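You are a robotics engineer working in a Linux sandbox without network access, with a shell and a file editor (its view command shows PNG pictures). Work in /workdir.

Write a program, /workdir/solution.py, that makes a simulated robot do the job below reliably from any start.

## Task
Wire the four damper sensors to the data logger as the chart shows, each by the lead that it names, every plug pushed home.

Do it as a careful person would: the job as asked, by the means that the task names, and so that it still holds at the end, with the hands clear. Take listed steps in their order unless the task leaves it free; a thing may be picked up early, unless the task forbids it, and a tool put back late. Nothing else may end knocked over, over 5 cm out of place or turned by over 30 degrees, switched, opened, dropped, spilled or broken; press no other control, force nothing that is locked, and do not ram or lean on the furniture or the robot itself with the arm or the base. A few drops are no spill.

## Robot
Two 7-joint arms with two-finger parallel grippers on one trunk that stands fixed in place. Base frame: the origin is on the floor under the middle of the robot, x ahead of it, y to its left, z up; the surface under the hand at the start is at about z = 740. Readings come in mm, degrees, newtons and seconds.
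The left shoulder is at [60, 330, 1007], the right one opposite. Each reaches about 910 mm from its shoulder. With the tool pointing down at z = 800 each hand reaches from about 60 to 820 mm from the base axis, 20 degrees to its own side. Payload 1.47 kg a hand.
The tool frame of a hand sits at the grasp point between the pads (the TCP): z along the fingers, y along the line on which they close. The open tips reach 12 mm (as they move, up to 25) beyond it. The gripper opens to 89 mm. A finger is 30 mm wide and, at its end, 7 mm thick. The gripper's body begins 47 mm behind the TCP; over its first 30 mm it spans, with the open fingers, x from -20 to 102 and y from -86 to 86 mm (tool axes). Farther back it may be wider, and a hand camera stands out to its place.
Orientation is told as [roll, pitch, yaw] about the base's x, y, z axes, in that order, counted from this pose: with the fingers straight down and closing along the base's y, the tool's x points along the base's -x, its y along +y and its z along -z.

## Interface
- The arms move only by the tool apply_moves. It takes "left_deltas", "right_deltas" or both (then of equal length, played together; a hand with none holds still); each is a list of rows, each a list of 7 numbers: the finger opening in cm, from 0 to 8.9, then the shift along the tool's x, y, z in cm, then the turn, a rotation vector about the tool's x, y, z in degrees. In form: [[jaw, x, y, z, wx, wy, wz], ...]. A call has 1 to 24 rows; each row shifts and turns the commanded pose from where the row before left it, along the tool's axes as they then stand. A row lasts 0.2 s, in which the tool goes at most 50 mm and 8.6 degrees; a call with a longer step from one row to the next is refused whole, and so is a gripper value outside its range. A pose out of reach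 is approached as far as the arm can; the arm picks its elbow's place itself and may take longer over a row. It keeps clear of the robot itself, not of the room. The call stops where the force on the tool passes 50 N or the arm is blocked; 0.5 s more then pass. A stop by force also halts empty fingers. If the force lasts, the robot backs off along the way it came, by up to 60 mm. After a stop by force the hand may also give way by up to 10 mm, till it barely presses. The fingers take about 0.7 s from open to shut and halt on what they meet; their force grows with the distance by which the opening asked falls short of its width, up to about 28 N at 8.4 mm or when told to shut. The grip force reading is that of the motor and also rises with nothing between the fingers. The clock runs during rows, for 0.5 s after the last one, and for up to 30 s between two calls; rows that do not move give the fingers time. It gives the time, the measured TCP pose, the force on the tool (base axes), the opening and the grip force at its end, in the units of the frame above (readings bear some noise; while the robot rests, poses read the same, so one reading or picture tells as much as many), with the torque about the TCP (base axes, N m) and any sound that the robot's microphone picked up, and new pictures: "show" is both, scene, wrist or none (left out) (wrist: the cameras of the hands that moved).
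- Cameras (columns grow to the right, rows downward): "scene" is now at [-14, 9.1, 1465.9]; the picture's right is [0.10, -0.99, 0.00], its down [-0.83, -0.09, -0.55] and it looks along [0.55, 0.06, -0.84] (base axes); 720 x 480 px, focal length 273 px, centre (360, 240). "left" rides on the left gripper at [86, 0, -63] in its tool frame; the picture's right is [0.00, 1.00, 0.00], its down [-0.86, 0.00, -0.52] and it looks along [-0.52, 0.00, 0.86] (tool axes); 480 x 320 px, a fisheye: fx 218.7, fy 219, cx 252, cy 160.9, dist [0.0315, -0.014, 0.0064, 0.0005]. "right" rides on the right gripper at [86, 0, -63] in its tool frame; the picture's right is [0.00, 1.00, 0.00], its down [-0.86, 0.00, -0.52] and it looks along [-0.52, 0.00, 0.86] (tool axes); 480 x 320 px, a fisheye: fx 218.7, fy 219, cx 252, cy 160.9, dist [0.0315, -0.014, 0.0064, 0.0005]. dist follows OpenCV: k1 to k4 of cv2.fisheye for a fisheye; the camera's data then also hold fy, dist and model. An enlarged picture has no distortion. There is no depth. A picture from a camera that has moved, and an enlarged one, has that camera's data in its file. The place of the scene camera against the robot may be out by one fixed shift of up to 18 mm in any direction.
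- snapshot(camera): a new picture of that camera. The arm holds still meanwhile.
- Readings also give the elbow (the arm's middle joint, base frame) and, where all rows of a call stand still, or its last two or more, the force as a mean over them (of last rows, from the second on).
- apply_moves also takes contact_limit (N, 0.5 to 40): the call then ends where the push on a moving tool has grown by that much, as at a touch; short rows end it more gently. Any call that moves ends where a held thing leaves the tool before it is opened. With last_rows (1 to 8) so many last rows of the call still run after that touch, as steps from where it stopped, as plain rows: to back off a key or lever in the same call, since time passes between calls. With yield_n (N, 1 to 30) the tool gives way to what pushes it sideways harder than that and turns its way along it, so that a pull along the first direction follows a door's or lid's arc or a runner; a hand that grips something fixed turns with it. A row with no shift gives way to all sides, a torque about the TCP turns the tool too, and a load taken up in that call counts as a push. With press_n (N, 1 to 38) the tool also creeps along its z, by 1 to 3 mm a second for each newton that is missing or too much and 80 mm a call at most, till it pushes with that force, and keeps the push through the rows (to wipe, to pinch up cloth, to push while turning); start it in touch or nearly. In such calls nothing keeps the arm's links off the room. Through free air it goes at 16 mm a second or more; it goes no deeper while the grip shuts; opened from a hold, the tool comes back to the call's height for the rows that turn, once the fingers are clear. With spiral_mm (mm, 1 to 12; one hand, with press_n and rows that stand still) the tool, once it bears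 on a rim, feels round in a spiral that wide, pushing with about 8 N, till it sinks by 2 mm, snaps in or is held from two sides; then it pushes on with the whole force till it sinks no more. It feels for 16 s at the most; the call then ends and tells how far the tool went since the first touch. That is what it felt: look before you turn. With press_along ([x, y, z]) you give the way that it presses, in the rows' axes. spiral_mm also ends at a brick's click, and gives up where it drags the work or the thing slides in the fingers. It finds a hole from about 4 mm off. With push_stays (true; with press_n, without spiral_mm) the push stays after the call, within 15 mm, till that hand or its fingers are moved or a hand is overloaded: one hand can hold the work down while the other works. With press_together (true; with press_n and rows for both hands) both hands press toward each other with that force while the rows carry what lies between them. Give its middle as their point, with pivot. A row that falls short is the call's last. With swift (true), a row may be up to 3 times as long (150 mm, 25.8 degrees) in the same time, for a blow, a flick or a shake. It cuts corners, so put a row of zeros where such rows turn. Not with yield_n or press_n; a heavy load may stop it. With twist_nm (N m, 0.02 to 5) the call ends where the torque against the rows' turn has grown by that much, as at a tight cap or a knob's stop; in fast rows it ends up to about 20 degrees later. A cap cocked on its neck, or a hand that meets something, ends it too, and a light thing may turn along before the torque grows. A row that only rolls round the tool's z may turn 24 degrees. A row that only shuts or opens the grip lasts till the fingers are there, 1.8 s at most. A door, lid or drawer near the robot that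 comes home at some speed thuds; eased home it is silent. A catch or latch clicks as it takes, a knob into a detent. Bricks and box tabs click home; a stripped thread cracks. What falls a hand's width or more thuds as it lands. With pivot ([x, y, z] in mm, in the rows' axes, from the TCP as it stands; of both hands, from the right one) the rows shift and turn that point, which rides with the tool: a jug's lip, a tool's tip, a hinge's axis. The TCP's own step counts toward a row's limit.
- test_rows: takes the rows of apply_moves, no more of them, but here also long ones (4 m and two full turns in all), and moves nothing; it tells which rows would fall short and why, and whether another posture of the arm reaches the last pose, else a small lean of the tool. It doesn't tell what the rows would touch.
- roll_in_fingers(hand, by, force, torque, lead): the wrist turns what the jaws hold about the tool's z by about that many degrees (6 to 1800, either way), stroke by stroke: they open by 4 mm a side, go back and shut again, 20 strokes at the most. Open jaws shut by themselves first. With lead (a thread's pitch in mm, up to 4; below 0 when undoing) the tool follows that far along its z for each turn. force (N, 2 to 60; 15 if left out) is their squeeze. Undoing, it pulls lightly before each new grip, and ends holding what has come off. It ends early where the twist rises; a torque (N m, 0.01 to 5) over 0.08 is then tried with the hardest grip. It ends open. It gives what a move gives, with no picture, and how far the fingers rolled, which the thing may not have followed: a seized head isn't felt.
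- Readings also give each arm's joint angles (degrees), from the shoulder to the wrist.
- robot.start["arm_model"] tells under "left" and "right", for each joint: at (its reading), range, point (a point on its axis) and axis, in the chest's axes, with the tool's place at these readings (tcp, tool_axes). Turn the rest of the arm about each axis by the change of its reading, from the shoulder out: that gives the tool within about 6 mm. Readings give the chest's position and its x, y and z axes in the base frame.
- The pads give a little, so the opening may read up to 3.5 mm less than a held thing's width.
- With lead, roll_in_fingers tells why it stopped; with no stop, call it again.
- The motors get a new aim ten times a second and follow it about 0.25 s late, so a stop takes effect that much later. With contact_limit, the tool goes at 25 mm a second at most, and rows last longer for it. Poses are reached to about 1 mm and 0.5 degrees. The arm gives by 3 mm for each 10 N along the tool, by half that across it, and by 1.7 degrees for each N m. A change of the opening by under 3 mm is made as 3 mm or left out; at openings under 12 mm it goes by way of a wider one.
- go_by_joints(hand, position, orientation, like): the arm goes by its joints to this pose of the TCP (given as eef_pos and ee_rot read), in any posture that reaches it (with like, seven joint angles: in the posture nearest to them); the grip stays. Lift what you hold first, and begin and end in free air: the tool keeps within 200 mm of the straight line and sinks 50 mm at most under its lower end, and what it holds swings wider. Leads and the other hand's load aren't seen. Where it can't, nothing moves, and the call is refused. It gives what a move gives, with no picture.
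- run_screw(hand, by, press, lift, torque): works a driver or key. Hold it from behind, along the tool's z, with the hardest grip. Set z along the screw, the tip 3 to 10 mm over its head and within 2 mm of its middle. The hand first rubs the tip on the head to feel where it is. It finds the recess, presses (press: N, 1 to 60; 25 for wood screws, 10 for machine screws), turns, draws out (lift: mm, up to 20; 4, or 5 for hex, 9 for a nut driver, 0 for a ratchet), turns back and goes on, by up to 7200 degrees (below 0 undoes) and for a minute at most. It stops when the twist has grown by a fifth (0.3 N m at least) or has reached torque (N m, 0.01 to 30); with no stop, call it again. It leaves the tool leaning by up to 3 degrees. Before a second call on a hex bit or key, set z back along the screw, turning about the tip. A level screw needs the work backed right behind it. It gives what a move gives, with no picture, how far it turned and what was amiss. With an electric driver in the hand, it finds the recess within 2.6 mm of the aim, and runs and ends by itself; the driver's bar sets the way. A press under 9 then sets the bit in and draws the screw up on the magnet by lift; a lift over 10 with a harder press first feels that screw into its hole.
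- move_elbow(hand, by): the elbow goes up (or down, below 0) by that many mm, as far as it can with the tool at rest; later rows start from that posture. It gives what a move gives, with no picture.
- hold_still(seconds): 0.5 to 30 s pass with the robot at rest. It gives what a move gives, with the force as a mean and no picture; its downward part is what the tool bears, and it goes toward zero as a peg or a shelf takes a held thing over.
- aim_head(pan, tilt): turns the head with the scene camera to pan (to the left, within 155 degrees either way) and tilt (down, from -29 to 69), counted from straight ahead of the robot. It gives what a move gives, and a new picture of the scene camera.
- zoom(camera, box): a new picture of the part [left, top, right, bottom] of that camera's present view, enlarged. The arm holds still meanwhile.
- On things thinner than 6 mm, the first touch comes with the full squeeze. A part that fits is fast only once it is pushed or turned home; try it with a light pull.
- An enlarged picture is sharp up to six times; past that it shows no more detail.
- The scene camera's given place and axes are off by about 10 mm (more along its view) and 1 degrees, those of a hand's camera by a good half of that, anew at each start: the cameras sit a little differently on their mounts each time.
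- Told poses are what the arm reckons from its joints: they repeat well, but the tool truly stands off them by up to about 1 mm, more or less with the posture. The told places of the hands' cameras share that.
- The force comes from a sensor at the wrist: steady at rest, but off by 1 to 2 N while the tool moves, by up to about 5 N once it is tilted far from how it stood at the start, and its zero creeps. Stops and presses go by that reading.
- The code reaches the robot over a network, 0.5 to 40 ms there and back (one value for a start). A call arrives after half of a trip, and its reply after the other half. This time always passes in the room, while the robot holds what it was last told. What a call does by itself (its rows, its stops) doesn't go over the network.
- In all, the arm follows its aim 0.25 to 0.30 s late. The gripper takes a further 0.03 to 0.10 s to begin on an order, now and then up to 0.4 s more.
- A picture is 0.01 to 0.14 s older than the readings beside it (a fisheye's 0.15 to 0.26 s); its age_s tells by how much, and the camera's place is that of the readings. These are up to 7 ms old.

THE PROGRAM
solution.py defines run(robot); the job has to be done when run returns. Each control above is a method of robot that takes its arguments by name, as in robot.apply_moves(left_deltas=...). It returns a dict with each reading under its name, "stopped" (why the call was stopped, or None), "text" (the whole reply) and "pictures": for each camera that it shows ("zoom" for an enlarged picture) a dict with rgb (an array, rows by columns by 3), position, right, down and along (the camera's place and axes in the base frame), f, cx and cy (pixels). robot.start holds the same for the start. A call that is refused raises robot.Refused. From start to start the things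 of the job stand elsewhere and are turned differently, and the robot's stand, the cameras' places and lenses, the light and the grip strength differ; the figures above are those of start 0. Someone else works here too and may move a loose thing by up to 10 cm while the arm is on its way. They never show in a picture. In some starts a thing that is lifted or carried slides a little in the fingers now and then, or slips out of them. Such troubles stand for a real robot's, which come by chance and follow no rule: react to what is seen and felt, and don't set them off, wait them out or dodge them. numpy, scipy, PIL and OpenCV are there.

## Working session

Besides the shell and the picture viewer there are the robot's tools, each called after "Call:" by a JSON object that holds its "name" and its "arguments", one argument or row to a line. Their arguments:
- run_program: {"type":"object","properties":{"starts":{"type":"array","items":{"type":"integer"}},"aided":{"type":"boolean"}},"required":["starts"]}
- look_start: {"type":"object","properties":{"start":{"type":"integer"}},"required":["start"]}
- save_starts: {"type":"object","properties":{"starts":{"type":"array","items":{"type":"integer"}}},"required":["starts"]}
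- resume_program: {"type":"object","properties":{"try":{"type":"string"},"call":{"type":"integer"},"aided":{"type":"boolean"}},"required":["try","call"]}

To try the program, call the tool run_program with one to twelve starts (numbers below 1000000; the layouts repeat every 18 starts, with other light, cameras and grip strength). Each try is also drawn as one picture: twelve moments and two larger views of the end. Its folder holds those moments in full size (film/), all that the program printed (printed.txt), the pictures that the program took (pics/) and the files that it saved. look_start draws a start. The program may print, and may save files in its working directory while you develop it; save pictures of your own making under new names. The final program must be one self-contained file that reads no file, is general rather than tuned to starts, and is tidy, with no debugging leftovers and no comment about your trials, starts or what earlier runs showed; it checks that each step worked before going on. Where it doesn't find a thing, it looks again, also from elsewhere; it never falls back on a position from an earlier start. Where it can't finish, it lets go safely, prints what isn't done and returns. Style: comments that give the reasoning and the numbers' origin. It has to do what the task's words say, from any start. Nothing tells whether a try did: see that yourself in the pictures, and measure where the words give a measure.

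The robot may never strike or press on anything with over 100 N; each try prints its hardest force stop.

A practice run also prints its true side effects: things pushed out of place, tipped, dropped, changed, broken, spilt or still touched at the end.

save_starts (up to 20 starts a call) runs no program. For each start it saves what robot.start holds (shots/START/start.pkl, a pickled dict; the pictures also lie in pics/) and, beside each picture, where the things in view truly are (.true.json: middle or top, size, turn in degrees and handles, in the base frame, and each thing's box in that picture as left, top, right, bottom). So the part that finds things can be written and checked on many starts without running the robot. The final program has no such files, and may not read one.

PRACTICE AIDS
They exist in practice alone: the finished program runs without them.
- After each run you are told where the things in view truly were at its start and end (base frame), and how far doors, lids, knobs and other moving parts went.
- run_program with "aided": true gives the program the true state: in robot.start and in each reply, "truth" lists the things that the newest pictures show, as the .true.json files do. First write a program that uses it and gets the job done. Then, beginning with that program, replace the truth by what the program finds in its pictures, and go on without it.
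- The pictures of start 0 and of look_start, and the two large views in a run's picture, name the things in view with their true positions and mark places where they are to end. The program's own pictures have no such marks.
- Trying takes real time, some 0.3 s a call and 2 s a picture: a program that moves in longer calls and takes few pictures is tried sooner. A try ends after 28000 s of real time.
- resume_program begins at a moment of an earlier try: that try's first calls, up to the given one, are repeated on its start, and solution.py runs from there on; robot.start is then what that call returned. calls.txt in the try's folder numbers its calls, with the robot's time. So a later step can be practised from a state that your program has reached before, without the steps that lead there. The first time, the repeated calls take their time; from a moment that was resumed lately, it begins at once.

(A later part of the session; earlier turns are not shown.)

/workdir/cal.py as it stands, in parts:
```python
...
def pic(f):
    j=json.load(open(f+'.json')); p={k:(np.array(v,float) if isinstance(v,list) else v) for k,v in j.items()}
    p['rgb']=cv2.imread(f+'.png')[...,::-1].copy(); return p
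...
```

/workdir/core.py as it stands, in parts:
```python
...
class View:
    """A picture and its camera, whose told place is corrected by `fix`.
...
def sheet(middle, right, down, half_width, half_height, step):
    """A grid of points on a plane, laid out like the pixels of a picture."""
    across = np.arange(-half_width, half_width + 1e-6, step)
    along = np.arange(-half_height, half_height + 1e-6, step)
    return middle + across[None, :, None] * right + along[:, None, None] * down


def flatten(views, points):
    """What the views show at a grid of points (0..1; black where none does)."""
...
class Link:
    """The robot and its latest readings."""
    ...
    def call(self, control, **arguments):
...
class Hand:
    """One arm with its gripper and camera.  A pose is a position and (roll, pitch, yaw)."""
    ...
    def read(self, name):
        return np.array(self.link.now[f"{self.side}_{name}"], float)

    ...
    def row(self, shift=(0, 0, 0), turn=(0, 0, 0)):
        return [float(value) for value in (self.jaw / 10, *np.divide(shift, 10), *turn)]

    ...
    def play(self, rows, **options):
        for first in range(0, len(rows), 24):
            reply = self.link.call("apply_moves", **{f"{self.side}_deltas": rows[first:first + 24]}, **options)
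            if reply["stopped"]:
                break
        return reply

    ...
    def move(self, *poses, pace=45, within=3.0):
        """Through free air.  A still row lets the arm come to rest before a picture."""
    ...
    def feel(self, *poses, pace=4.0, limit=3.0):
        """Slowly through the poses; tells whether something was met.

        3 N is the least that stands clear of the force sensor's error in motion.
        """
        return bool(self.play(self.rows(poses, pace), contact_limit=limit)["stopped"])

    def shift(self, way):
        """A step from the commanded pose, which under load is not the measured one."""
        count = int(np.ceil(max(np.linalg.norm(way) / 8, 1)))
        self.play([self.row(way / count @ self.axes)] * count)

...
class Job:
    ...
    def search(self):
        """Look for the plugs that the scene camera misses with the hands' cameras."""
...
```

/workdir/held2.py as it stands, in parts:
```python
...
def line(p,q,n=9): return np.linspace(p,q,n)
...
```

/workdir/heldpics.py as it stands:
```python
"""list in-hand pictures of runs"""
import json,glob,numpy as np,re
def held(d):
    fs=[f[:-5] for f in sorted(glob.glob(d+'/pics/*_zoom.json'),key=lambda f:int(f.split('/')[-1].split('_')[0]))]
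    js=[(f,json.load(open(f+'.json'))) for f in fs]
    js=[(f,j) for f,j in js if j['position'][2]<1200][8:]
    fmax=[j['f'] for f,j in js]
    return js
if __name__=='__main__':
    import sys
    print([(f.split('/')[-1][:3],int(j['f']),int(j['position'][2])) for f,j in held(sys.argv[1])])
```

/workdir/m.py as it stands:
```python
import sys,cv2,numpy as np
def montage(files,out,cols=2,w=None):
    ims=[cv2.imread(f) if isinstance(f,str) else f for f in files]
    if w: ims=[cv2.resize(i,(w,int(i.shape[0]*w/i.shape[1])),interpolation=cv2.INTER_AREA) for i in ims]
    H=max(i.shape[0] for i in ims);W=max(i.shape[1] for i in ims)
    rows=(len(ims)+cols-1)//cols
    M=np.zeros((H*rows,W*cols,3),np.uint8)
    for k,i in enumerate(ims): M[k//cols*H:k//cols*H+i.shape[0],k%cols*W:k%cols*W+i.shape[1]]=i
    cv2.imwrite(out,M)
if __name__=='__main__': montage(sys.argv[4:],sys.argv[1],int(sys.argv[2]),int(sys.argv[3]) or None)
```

View /workdir/v/a.png

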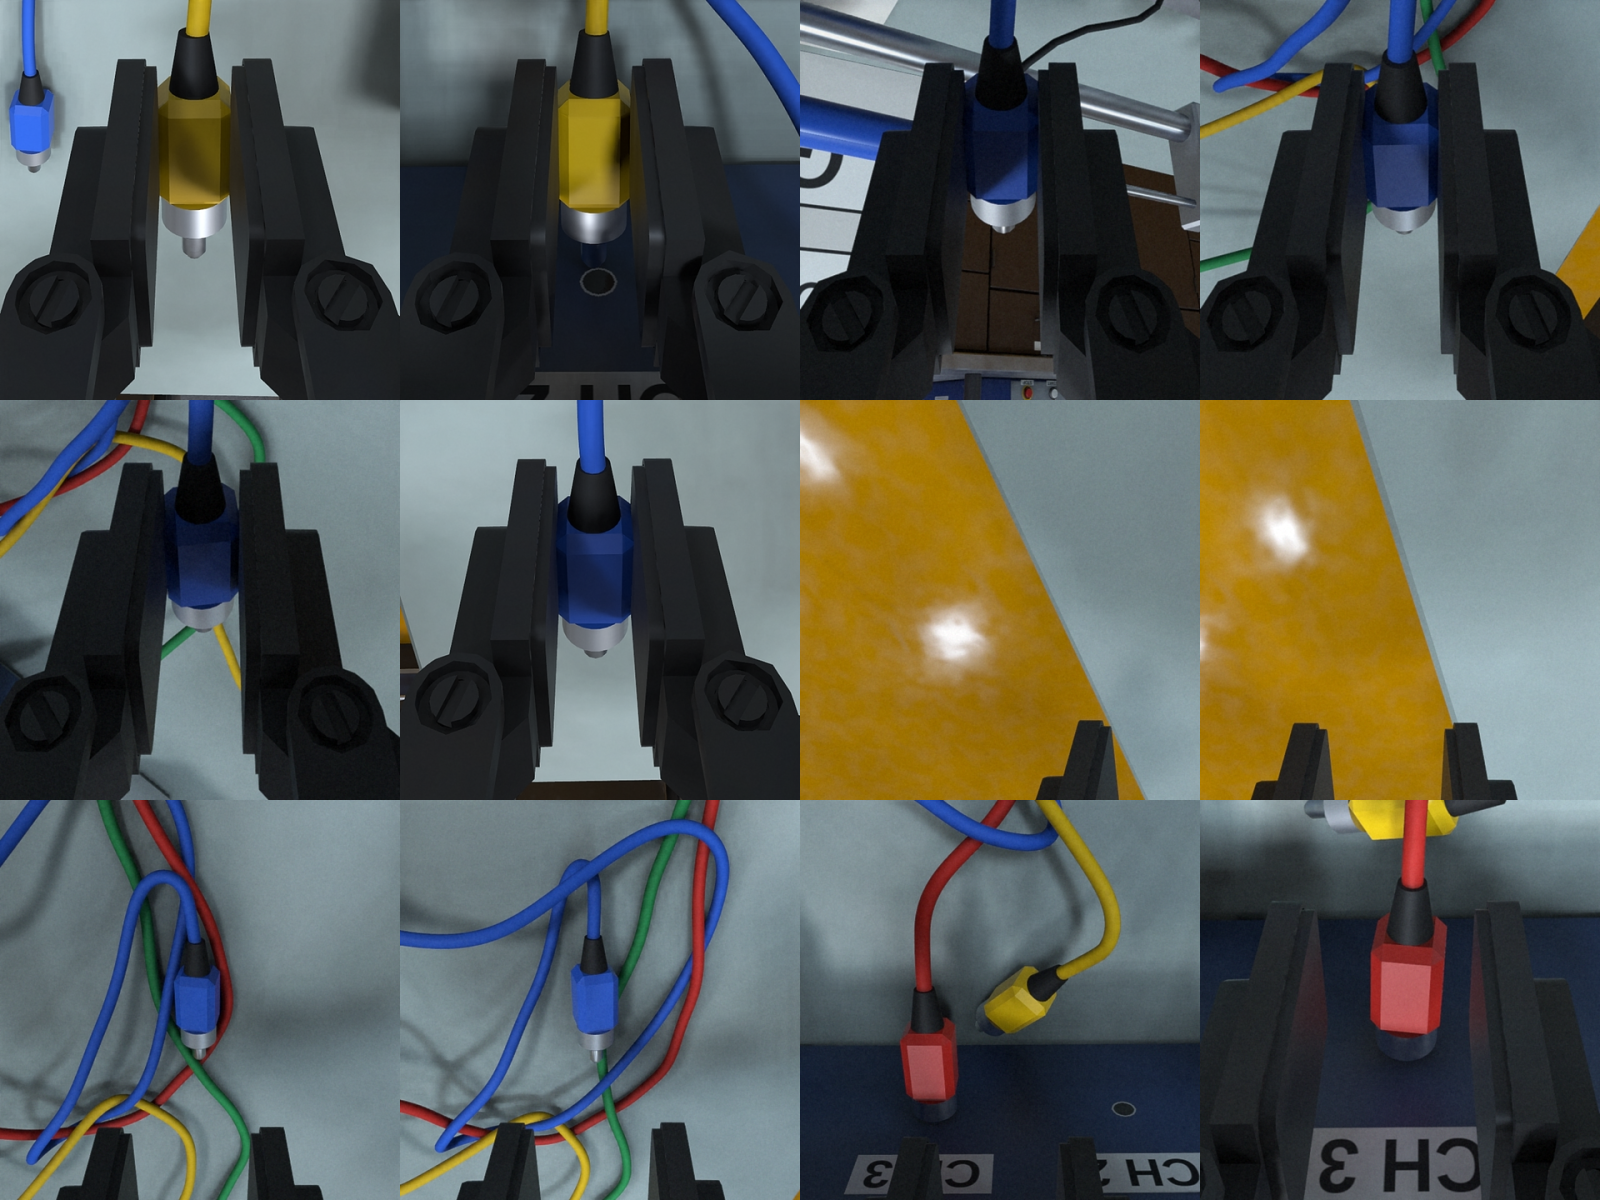

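```bash
cd /workdir && cat > grasps.py <<'E'
"""top views before each grasp with a non-plain choice or a failure"""
import sys,re,cv2
from heldpics import held
from m import montage
ims=[]
for d in sys.argv[1:]:
    js=[(f,j) for f,j in held(d) if 500<j['f']<650 and j['position'][2]>905]
    L=open(d+'/printed.txt').read().split('\n'); k=-1; last=None
    # inspect pictures come in pairs, except when the first one fails
    tops=[f for (a,ja),(f,j) in zip(js,js[1:]) if int(f.split('/')[-1].split('_')[0])-int(a.split('/')[-1].split('_')[0])<=3 and j['f']>ja['f']]
    for i,l in enumerate(L):
        if l.strip().startswith('stereo'): k+=1
        m=re.search(r'grasp s (\S+) jaw (\S+) sweep \((.*?)\) bite (\S+) in way (\d+) \(plain (\d+)\)',l)
        if m and k<len(tops):
            res=L[i+1].strip()[:22]
            ok=res.startswith('gripped 1') 
            if m[3]!='0, 0' or not ok or int(m[6])>30:
                im=cv2.imread(tops[k]+'.png')[70:420,65:415].copy()
                for r,t in enumerate((d[5:]+' '+tops[k].split('/')[-1][:3],f's{m[1]} j{m[2]} ({m[3]}) b{m[4]}',res)): cv2.putText(im,t,(3,18+20*r),0,.55,(255,255,255),2)
                ims.append(im)
print(len(ims)); montage(ims[:20],'v/a.png',5,320)
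E
python3 grasps.py runs/014_start4 runs/014_start8 runs/014_start0
```

```text
13
```

View /workdir/v/a.png

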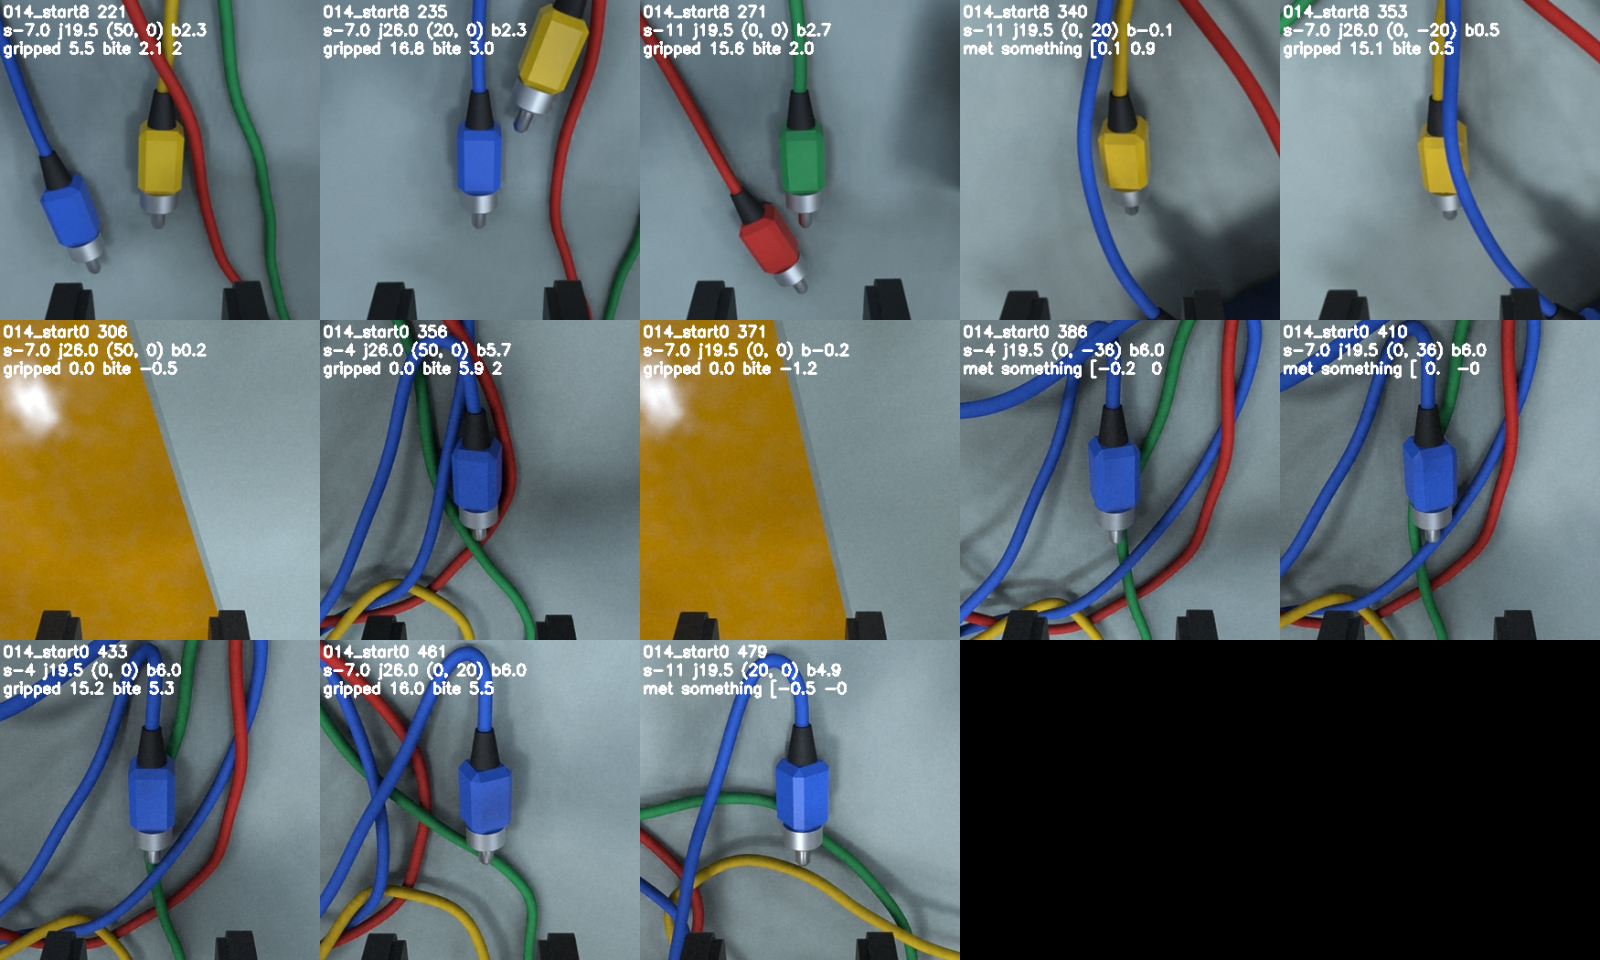

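```bash
cd /workdir && python3 heldpics.py runs/014_start4 | tr ')' '\n' | tail -9 | tr '\n' ' '; python3 - <<'E'
from heldpics import held
from m import montage
from cal import pic
from core import *
js=held('runs/014_start4')[-7:-1]
ims=[f+'.png' for f,j in js]
montage(ims,'v/a.png',3,400)
ims=[]
for d,x,y in (('014_start0',510,50),('014_start17',610,-50),('014_start8',510,0)):
    v=View(pic(f'runs/{d}/pics/005_scene'))
    im=(flatten([v],sheet(np.array([x-100,y,740.]),-Y,-X,900,300,2))*255).astype(np.uint8)[...,::-1].copy()
    for k in (-700,-600,-500,500,600,700): cv2.line(im,(450+k//2,0),(450+k//2,300),(0,0,255))
    ims.append(im)
montage(ims,'v/b.png',1)
E
```

```text
, ('372', 738, 866 , ('380', 619, 922 , ('382', 654, 923 , ('394', 621, 923 , ('396', 648, 922 , ('402', 793, 922 , ('407', 793, 850 , ('421', 793, 856 ] 
```

View /workdir/v/a.png

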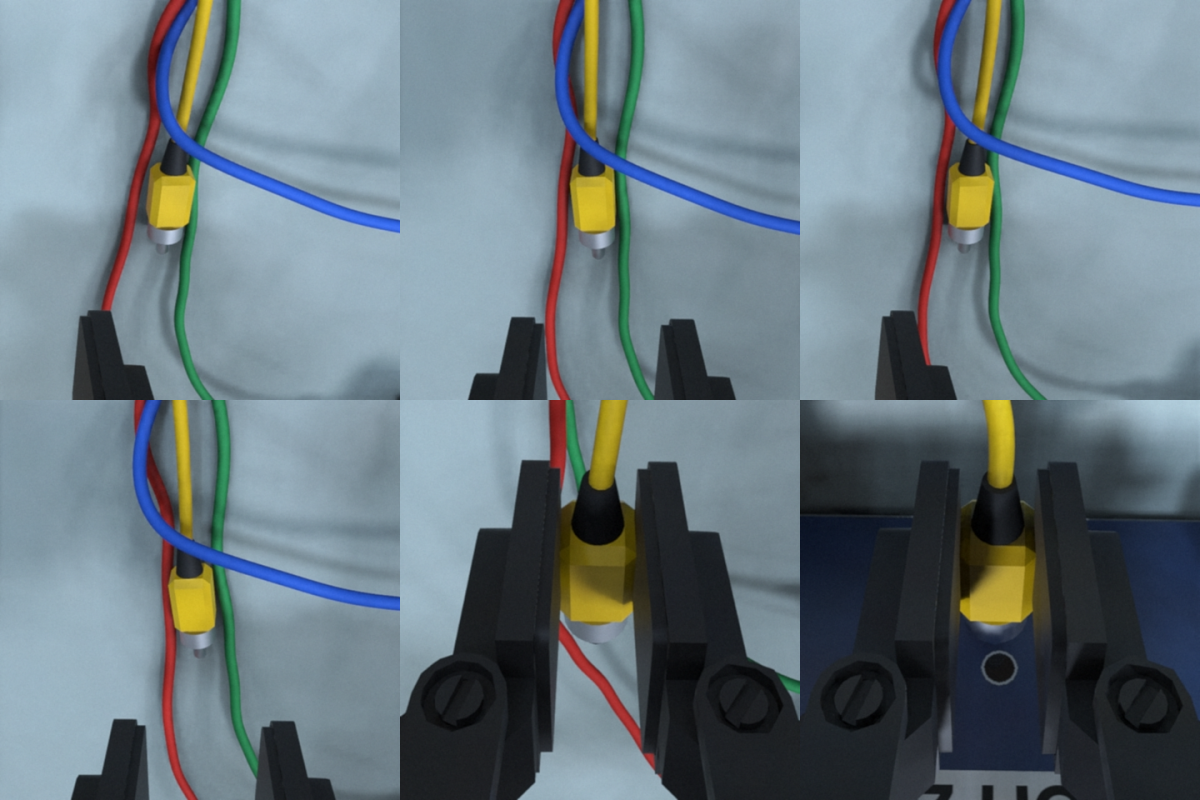

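View /workdir/v/b.png

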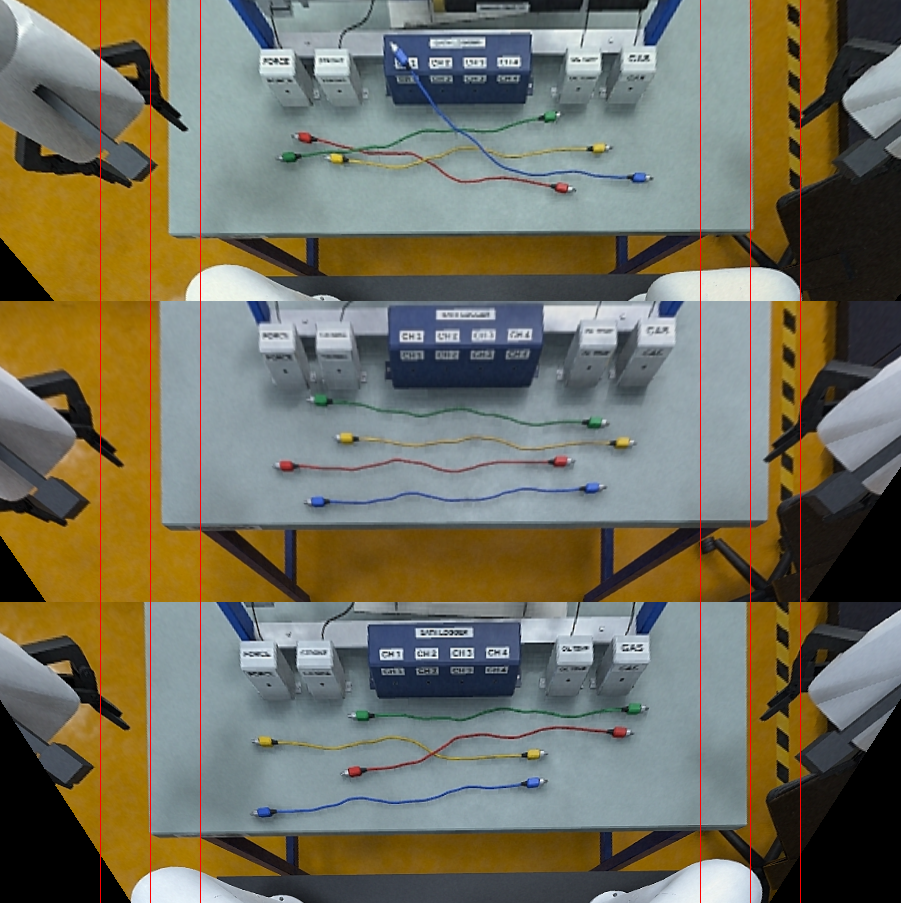

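```bash
cd /workdir && P=runs/014_start17/pics; ls $P | grep png | sed -n 20,32p | tr '\n' ' '; sed -n 35,52p runs/014_start17/calls.txt | tr '\n' ';'; python3 - <<'E'
from heldpics import held
from m import montage
js=held('runs/014_start17')[:6]
montage([f+'.png' for f,j in js[1::2]]+[f+'.png' for f,j in held('runs/014_start4')[1:12:2]]+[f+'.png' for f,j in held('runs/014_start0')[1:4:2]],'v/a.png',4,380)
E
```

```text
032_zoom.png 033_zoom.png 036_zoom.png 038_zoom.png 045_zoom.png 048_zoom.png 055_zoom.png 058_zoom.png 060_zoom.png 061_zoom.png 065_zoom.png 067_zoom.png 074_zoom.png 35 37.2 s apply_moves;36 40.4 s apply_moves;37 42.7 s apply_moves;38 43.7 s apply_moves;39 45.2 s apply_moves;40 45.2 s zoom;41 46.8 s apply_moves;42 46.8 s zoom;43 48.8 s apply_moves;44 52.0 s apply_moves;45 53.2 s apply_moves;46 54.2 s apply_moves;47 55.7 s apply_moves;48 55.7 s zoom;49 57.4 s apply_moves;50 57.4 s zoom;51 61.1 s apply_moves;52 61.1 s zoom;
```

View /workdir/v/a.png

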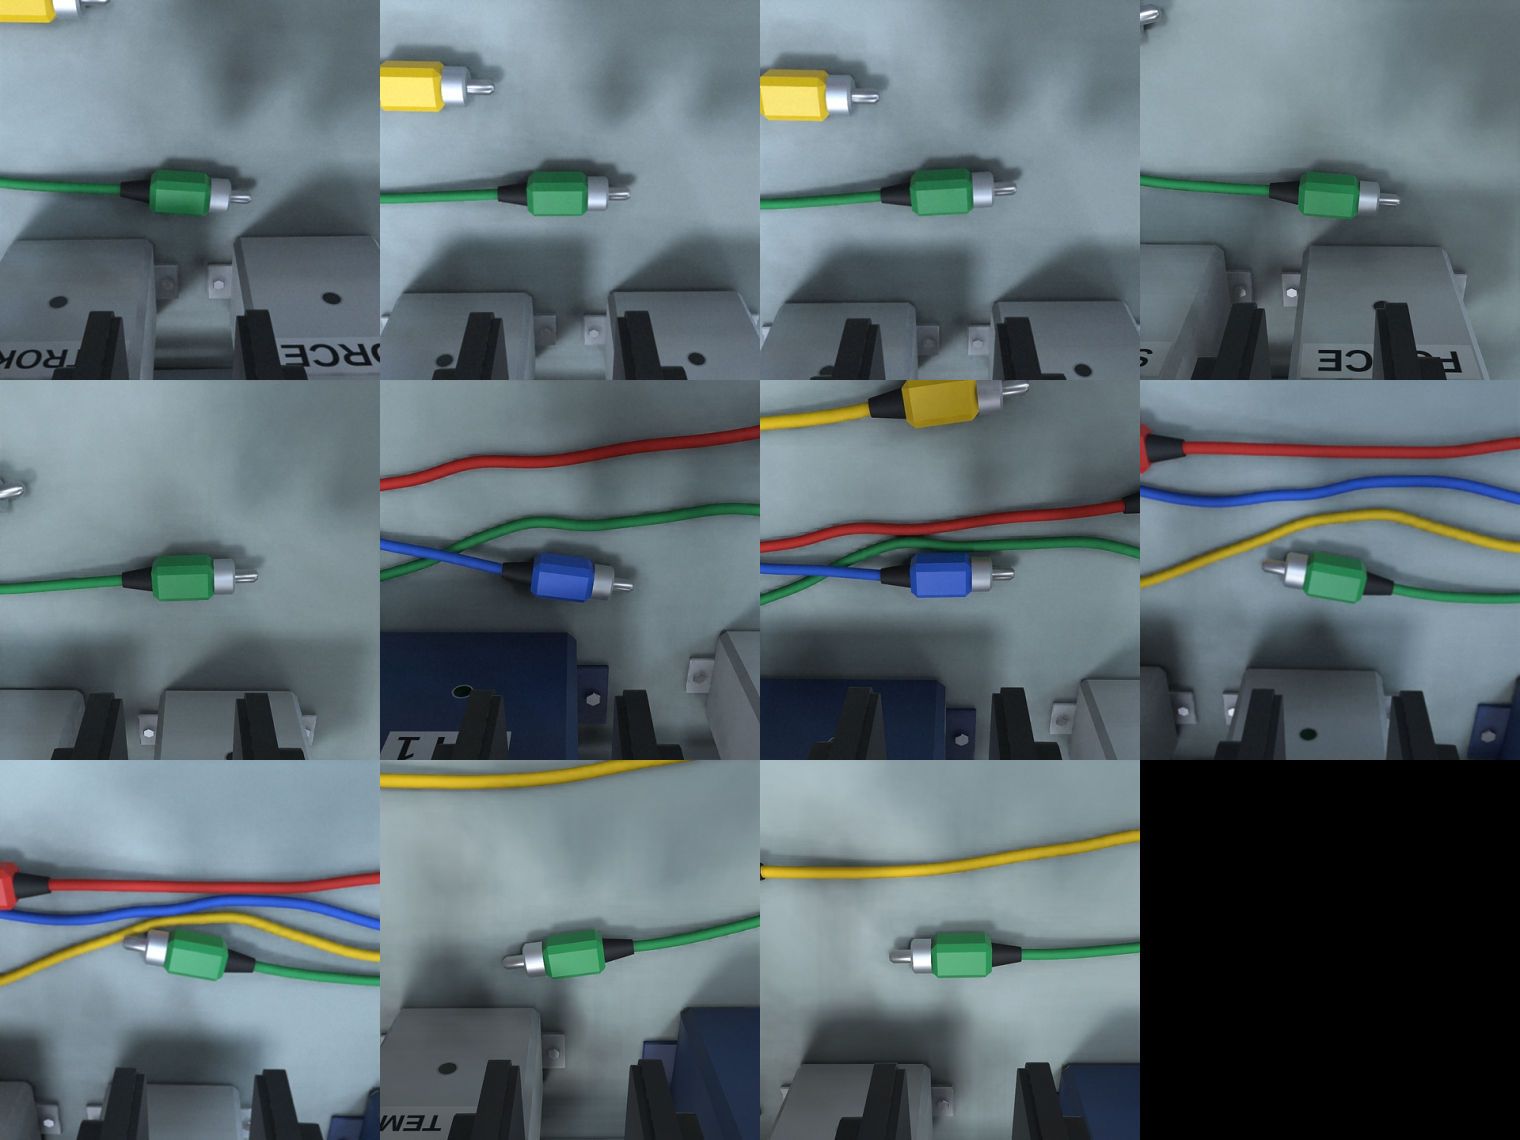

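```bash
cd /workdir && cp core.py solution.py && cat >> solution.py <<'E'

def run(robot):
    link=Link(robot); hand=Hand(link,"left"); hand.jaw=0.0
    print(hand.position,hand.read("contact_force"))
    def plug(): 
        link.call("snapshot",camera="scene")
        return [(t["centre"],t.get("tilt")) for t in link.truth if t["name"]=="green plug" and t["centre"][1]>0]
    r=hand.play([hand.row(-X*27/6@hand.axes)]*6,press_n=3); print(r["stopped"],hand.position,hand.force,r["text"][-500:])
    for variant in ("steps","slow","nopress","nopress"):
        hand.shift(16*Z); c=np.array(plug()[0][0]); print(variant,c)
        p=np.array([c[0]+8,c[1]-3,780.])
        hand.move((p+12*Z,(0,0,0))); hand.feel((p-5*Z,(0,0,0))); print(" touch",hand.position,hand.force)
        if variant=="steps":
            for k in range(8):
                r=hand.play([hand.row(-X*3@hand.axes)]); print("  ",hand.position,hand.force,r["stopped"])
        elif variant=="slow":
            r=hand.play([hand.row(-X*2.5@hand.axes)]*12,press_n=3); print("  ",hand.position,hand.force,r["stopped"])
        else:
            r=hand.play([hand.row(-X*4@hand.axes)]*8,contact_limit=15); print("  ",hand.position,hand.force,r["stopped"])
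    hand.shift(16*Z); print(plug())
E
```

```text
(no output)
```

Call:
{"name": "resume_program", "arguments": {
  "try": "014_start17",
  "call": 44,
  "aided": true
}}

```text
start 17: the program ran to its end; ended at 82 s after 31 calls; force stops 0; side effects: none; picture: runs/015_start17/film.png
truly, at the start (base frame, mm): yellow lead middle [504.0, -93.0, 743.0]; yellow plug middle [511.0, 177.0, 747.0], turned -101.0 degrees; yellow plug middle [498.0, -362.0, 747.0], turned -85.0 degrees; blue lead middle [401.0, -36.0, 743.0]; blue plug middle [389.0, 234.0, 747.0], turned -84.0 degrees; blue plug middle [412.0, -305.0, 747.0], turned -94.0 degrees; green lead middle [561.0, -41.0, 743.0]; green plug middle [585.0, 228.0, 747.0], turned -105.0 degrees; green plug middle [537.0, -310.0, 747.0], turned -84.0 degrees; red lead middle [461.0, 26.0, 743.0]; red plug middle [459.0, 295.0, 747.0], turned -86.0 degrees; red plug middle [464.0, -244.0, 747.0], turned -90.0 degrees
truly, at the end (base frame, mm): yellow lead middle [504.0, -93.0, 743.0]; yellow plug middle [507.0, 177.0, 747.0], turned -149.0 degrees; yellow plug middle [498.0, -362.0, 747.0], turned -85.0 degrees; blue lead middle [401.0, -36.0, 743.0]; blue plug middle [389.0, 234.0, 747.0], turned -84.0 degrees; blue plug middle [412.0, -305.0, 747.0], turned -94.0 degrees; green lead middle [541.0, -41.0, 743.0]; green plug middle [507.0, 226.0, 747.0], turned -165.0 degrees; green plug middle [537.0, -310.0, 747.0], turned -65.0 degrees; red lead middle [461.0, 26.0, 743.0]; red plug middle [459.0, 295.0, 747.0], turned -86.0 degrees; red plug middle [464.0, -244.0, 747.0], turned -90.0 degrees
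[563.2 225.2 779.2] [-0.3 -0.1  0.1]
None [537.  224.8 779.1] [0.9 0.1 4.4] 62.1]
right_eef_pos: [249.6, -419.5, 1051.0]
right_ee_rot: [0.1, 0.1, -45.3]
right_contact_force: [0.4, -0.4, -0.4]
right_ft_torque: [0.05, 0.07, 0.0]
right_gripper_width: 60.0
right_finger_force: 0.0
right_joint angles: [33.4, -68.8, -28.8, 141.9, -27.3, 102.7, -119.0]
right_elbow: [-139.9, -491.9, 1156.0]
left joints allow a turn about the tool's z of: [50.0, -360.0]
chest position: [0.0, -0.1, 1007.0]
chest axes: [[1.0, 0.0, 0.0], [0.0, 1.0, 0.0], [0.0, 0.0, 1.0]]
head pan, tilt: [-0.1, 50.1]
steps [537. 228. 747.]
 touch [545.1 224.6 779.2] [-0.3 -0.4  0. ]
   [541.9 224.7 779.2] [-0.4 -0.5  0.1] None
   [539.3 224.8 779.2] [ 0.  -0.4 -0.3] None
   [536.  224.8 779.3] [-0.3 -0.4 -0.1] None
   [533.5 224.7 779.3] [-0.4 -0.8 -0.3] None
   [530.1 224.8 779.1] [-0.1 -0.6  0. ] None
   [527.7 224.7 779.2] [-0.2  0.1 -0.1] None
   [523.9 224.8 779.6] [-0.1 -0.2  0.2] None
   [521.4 224.9 779.3] [ 0.  -0.6 -0.2] None
slow [537. 227. 747.]
 touch [544.5 223.2 779.2] [ 0.  -0.5  0. ]
   [514.6 223.1 779. ] [ 0.9 -0.5  2.3] None
nopress [509. 227. 747.]
 touch [516.6 224.3 779.2] [-0.4 -0.4  1.1]
   [485.  224.4 779.4] [ 0.2 -0.2  0. ] None
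nopress [508. 226. 747.]
 touch [515.  223.4 779.3] [-0.1 -0.5  0. ]
   [483.  223.1 779. ] [-0.3 -0.5 -0.5] None
[([507.0, 226.0, 747.0], 90)]
```

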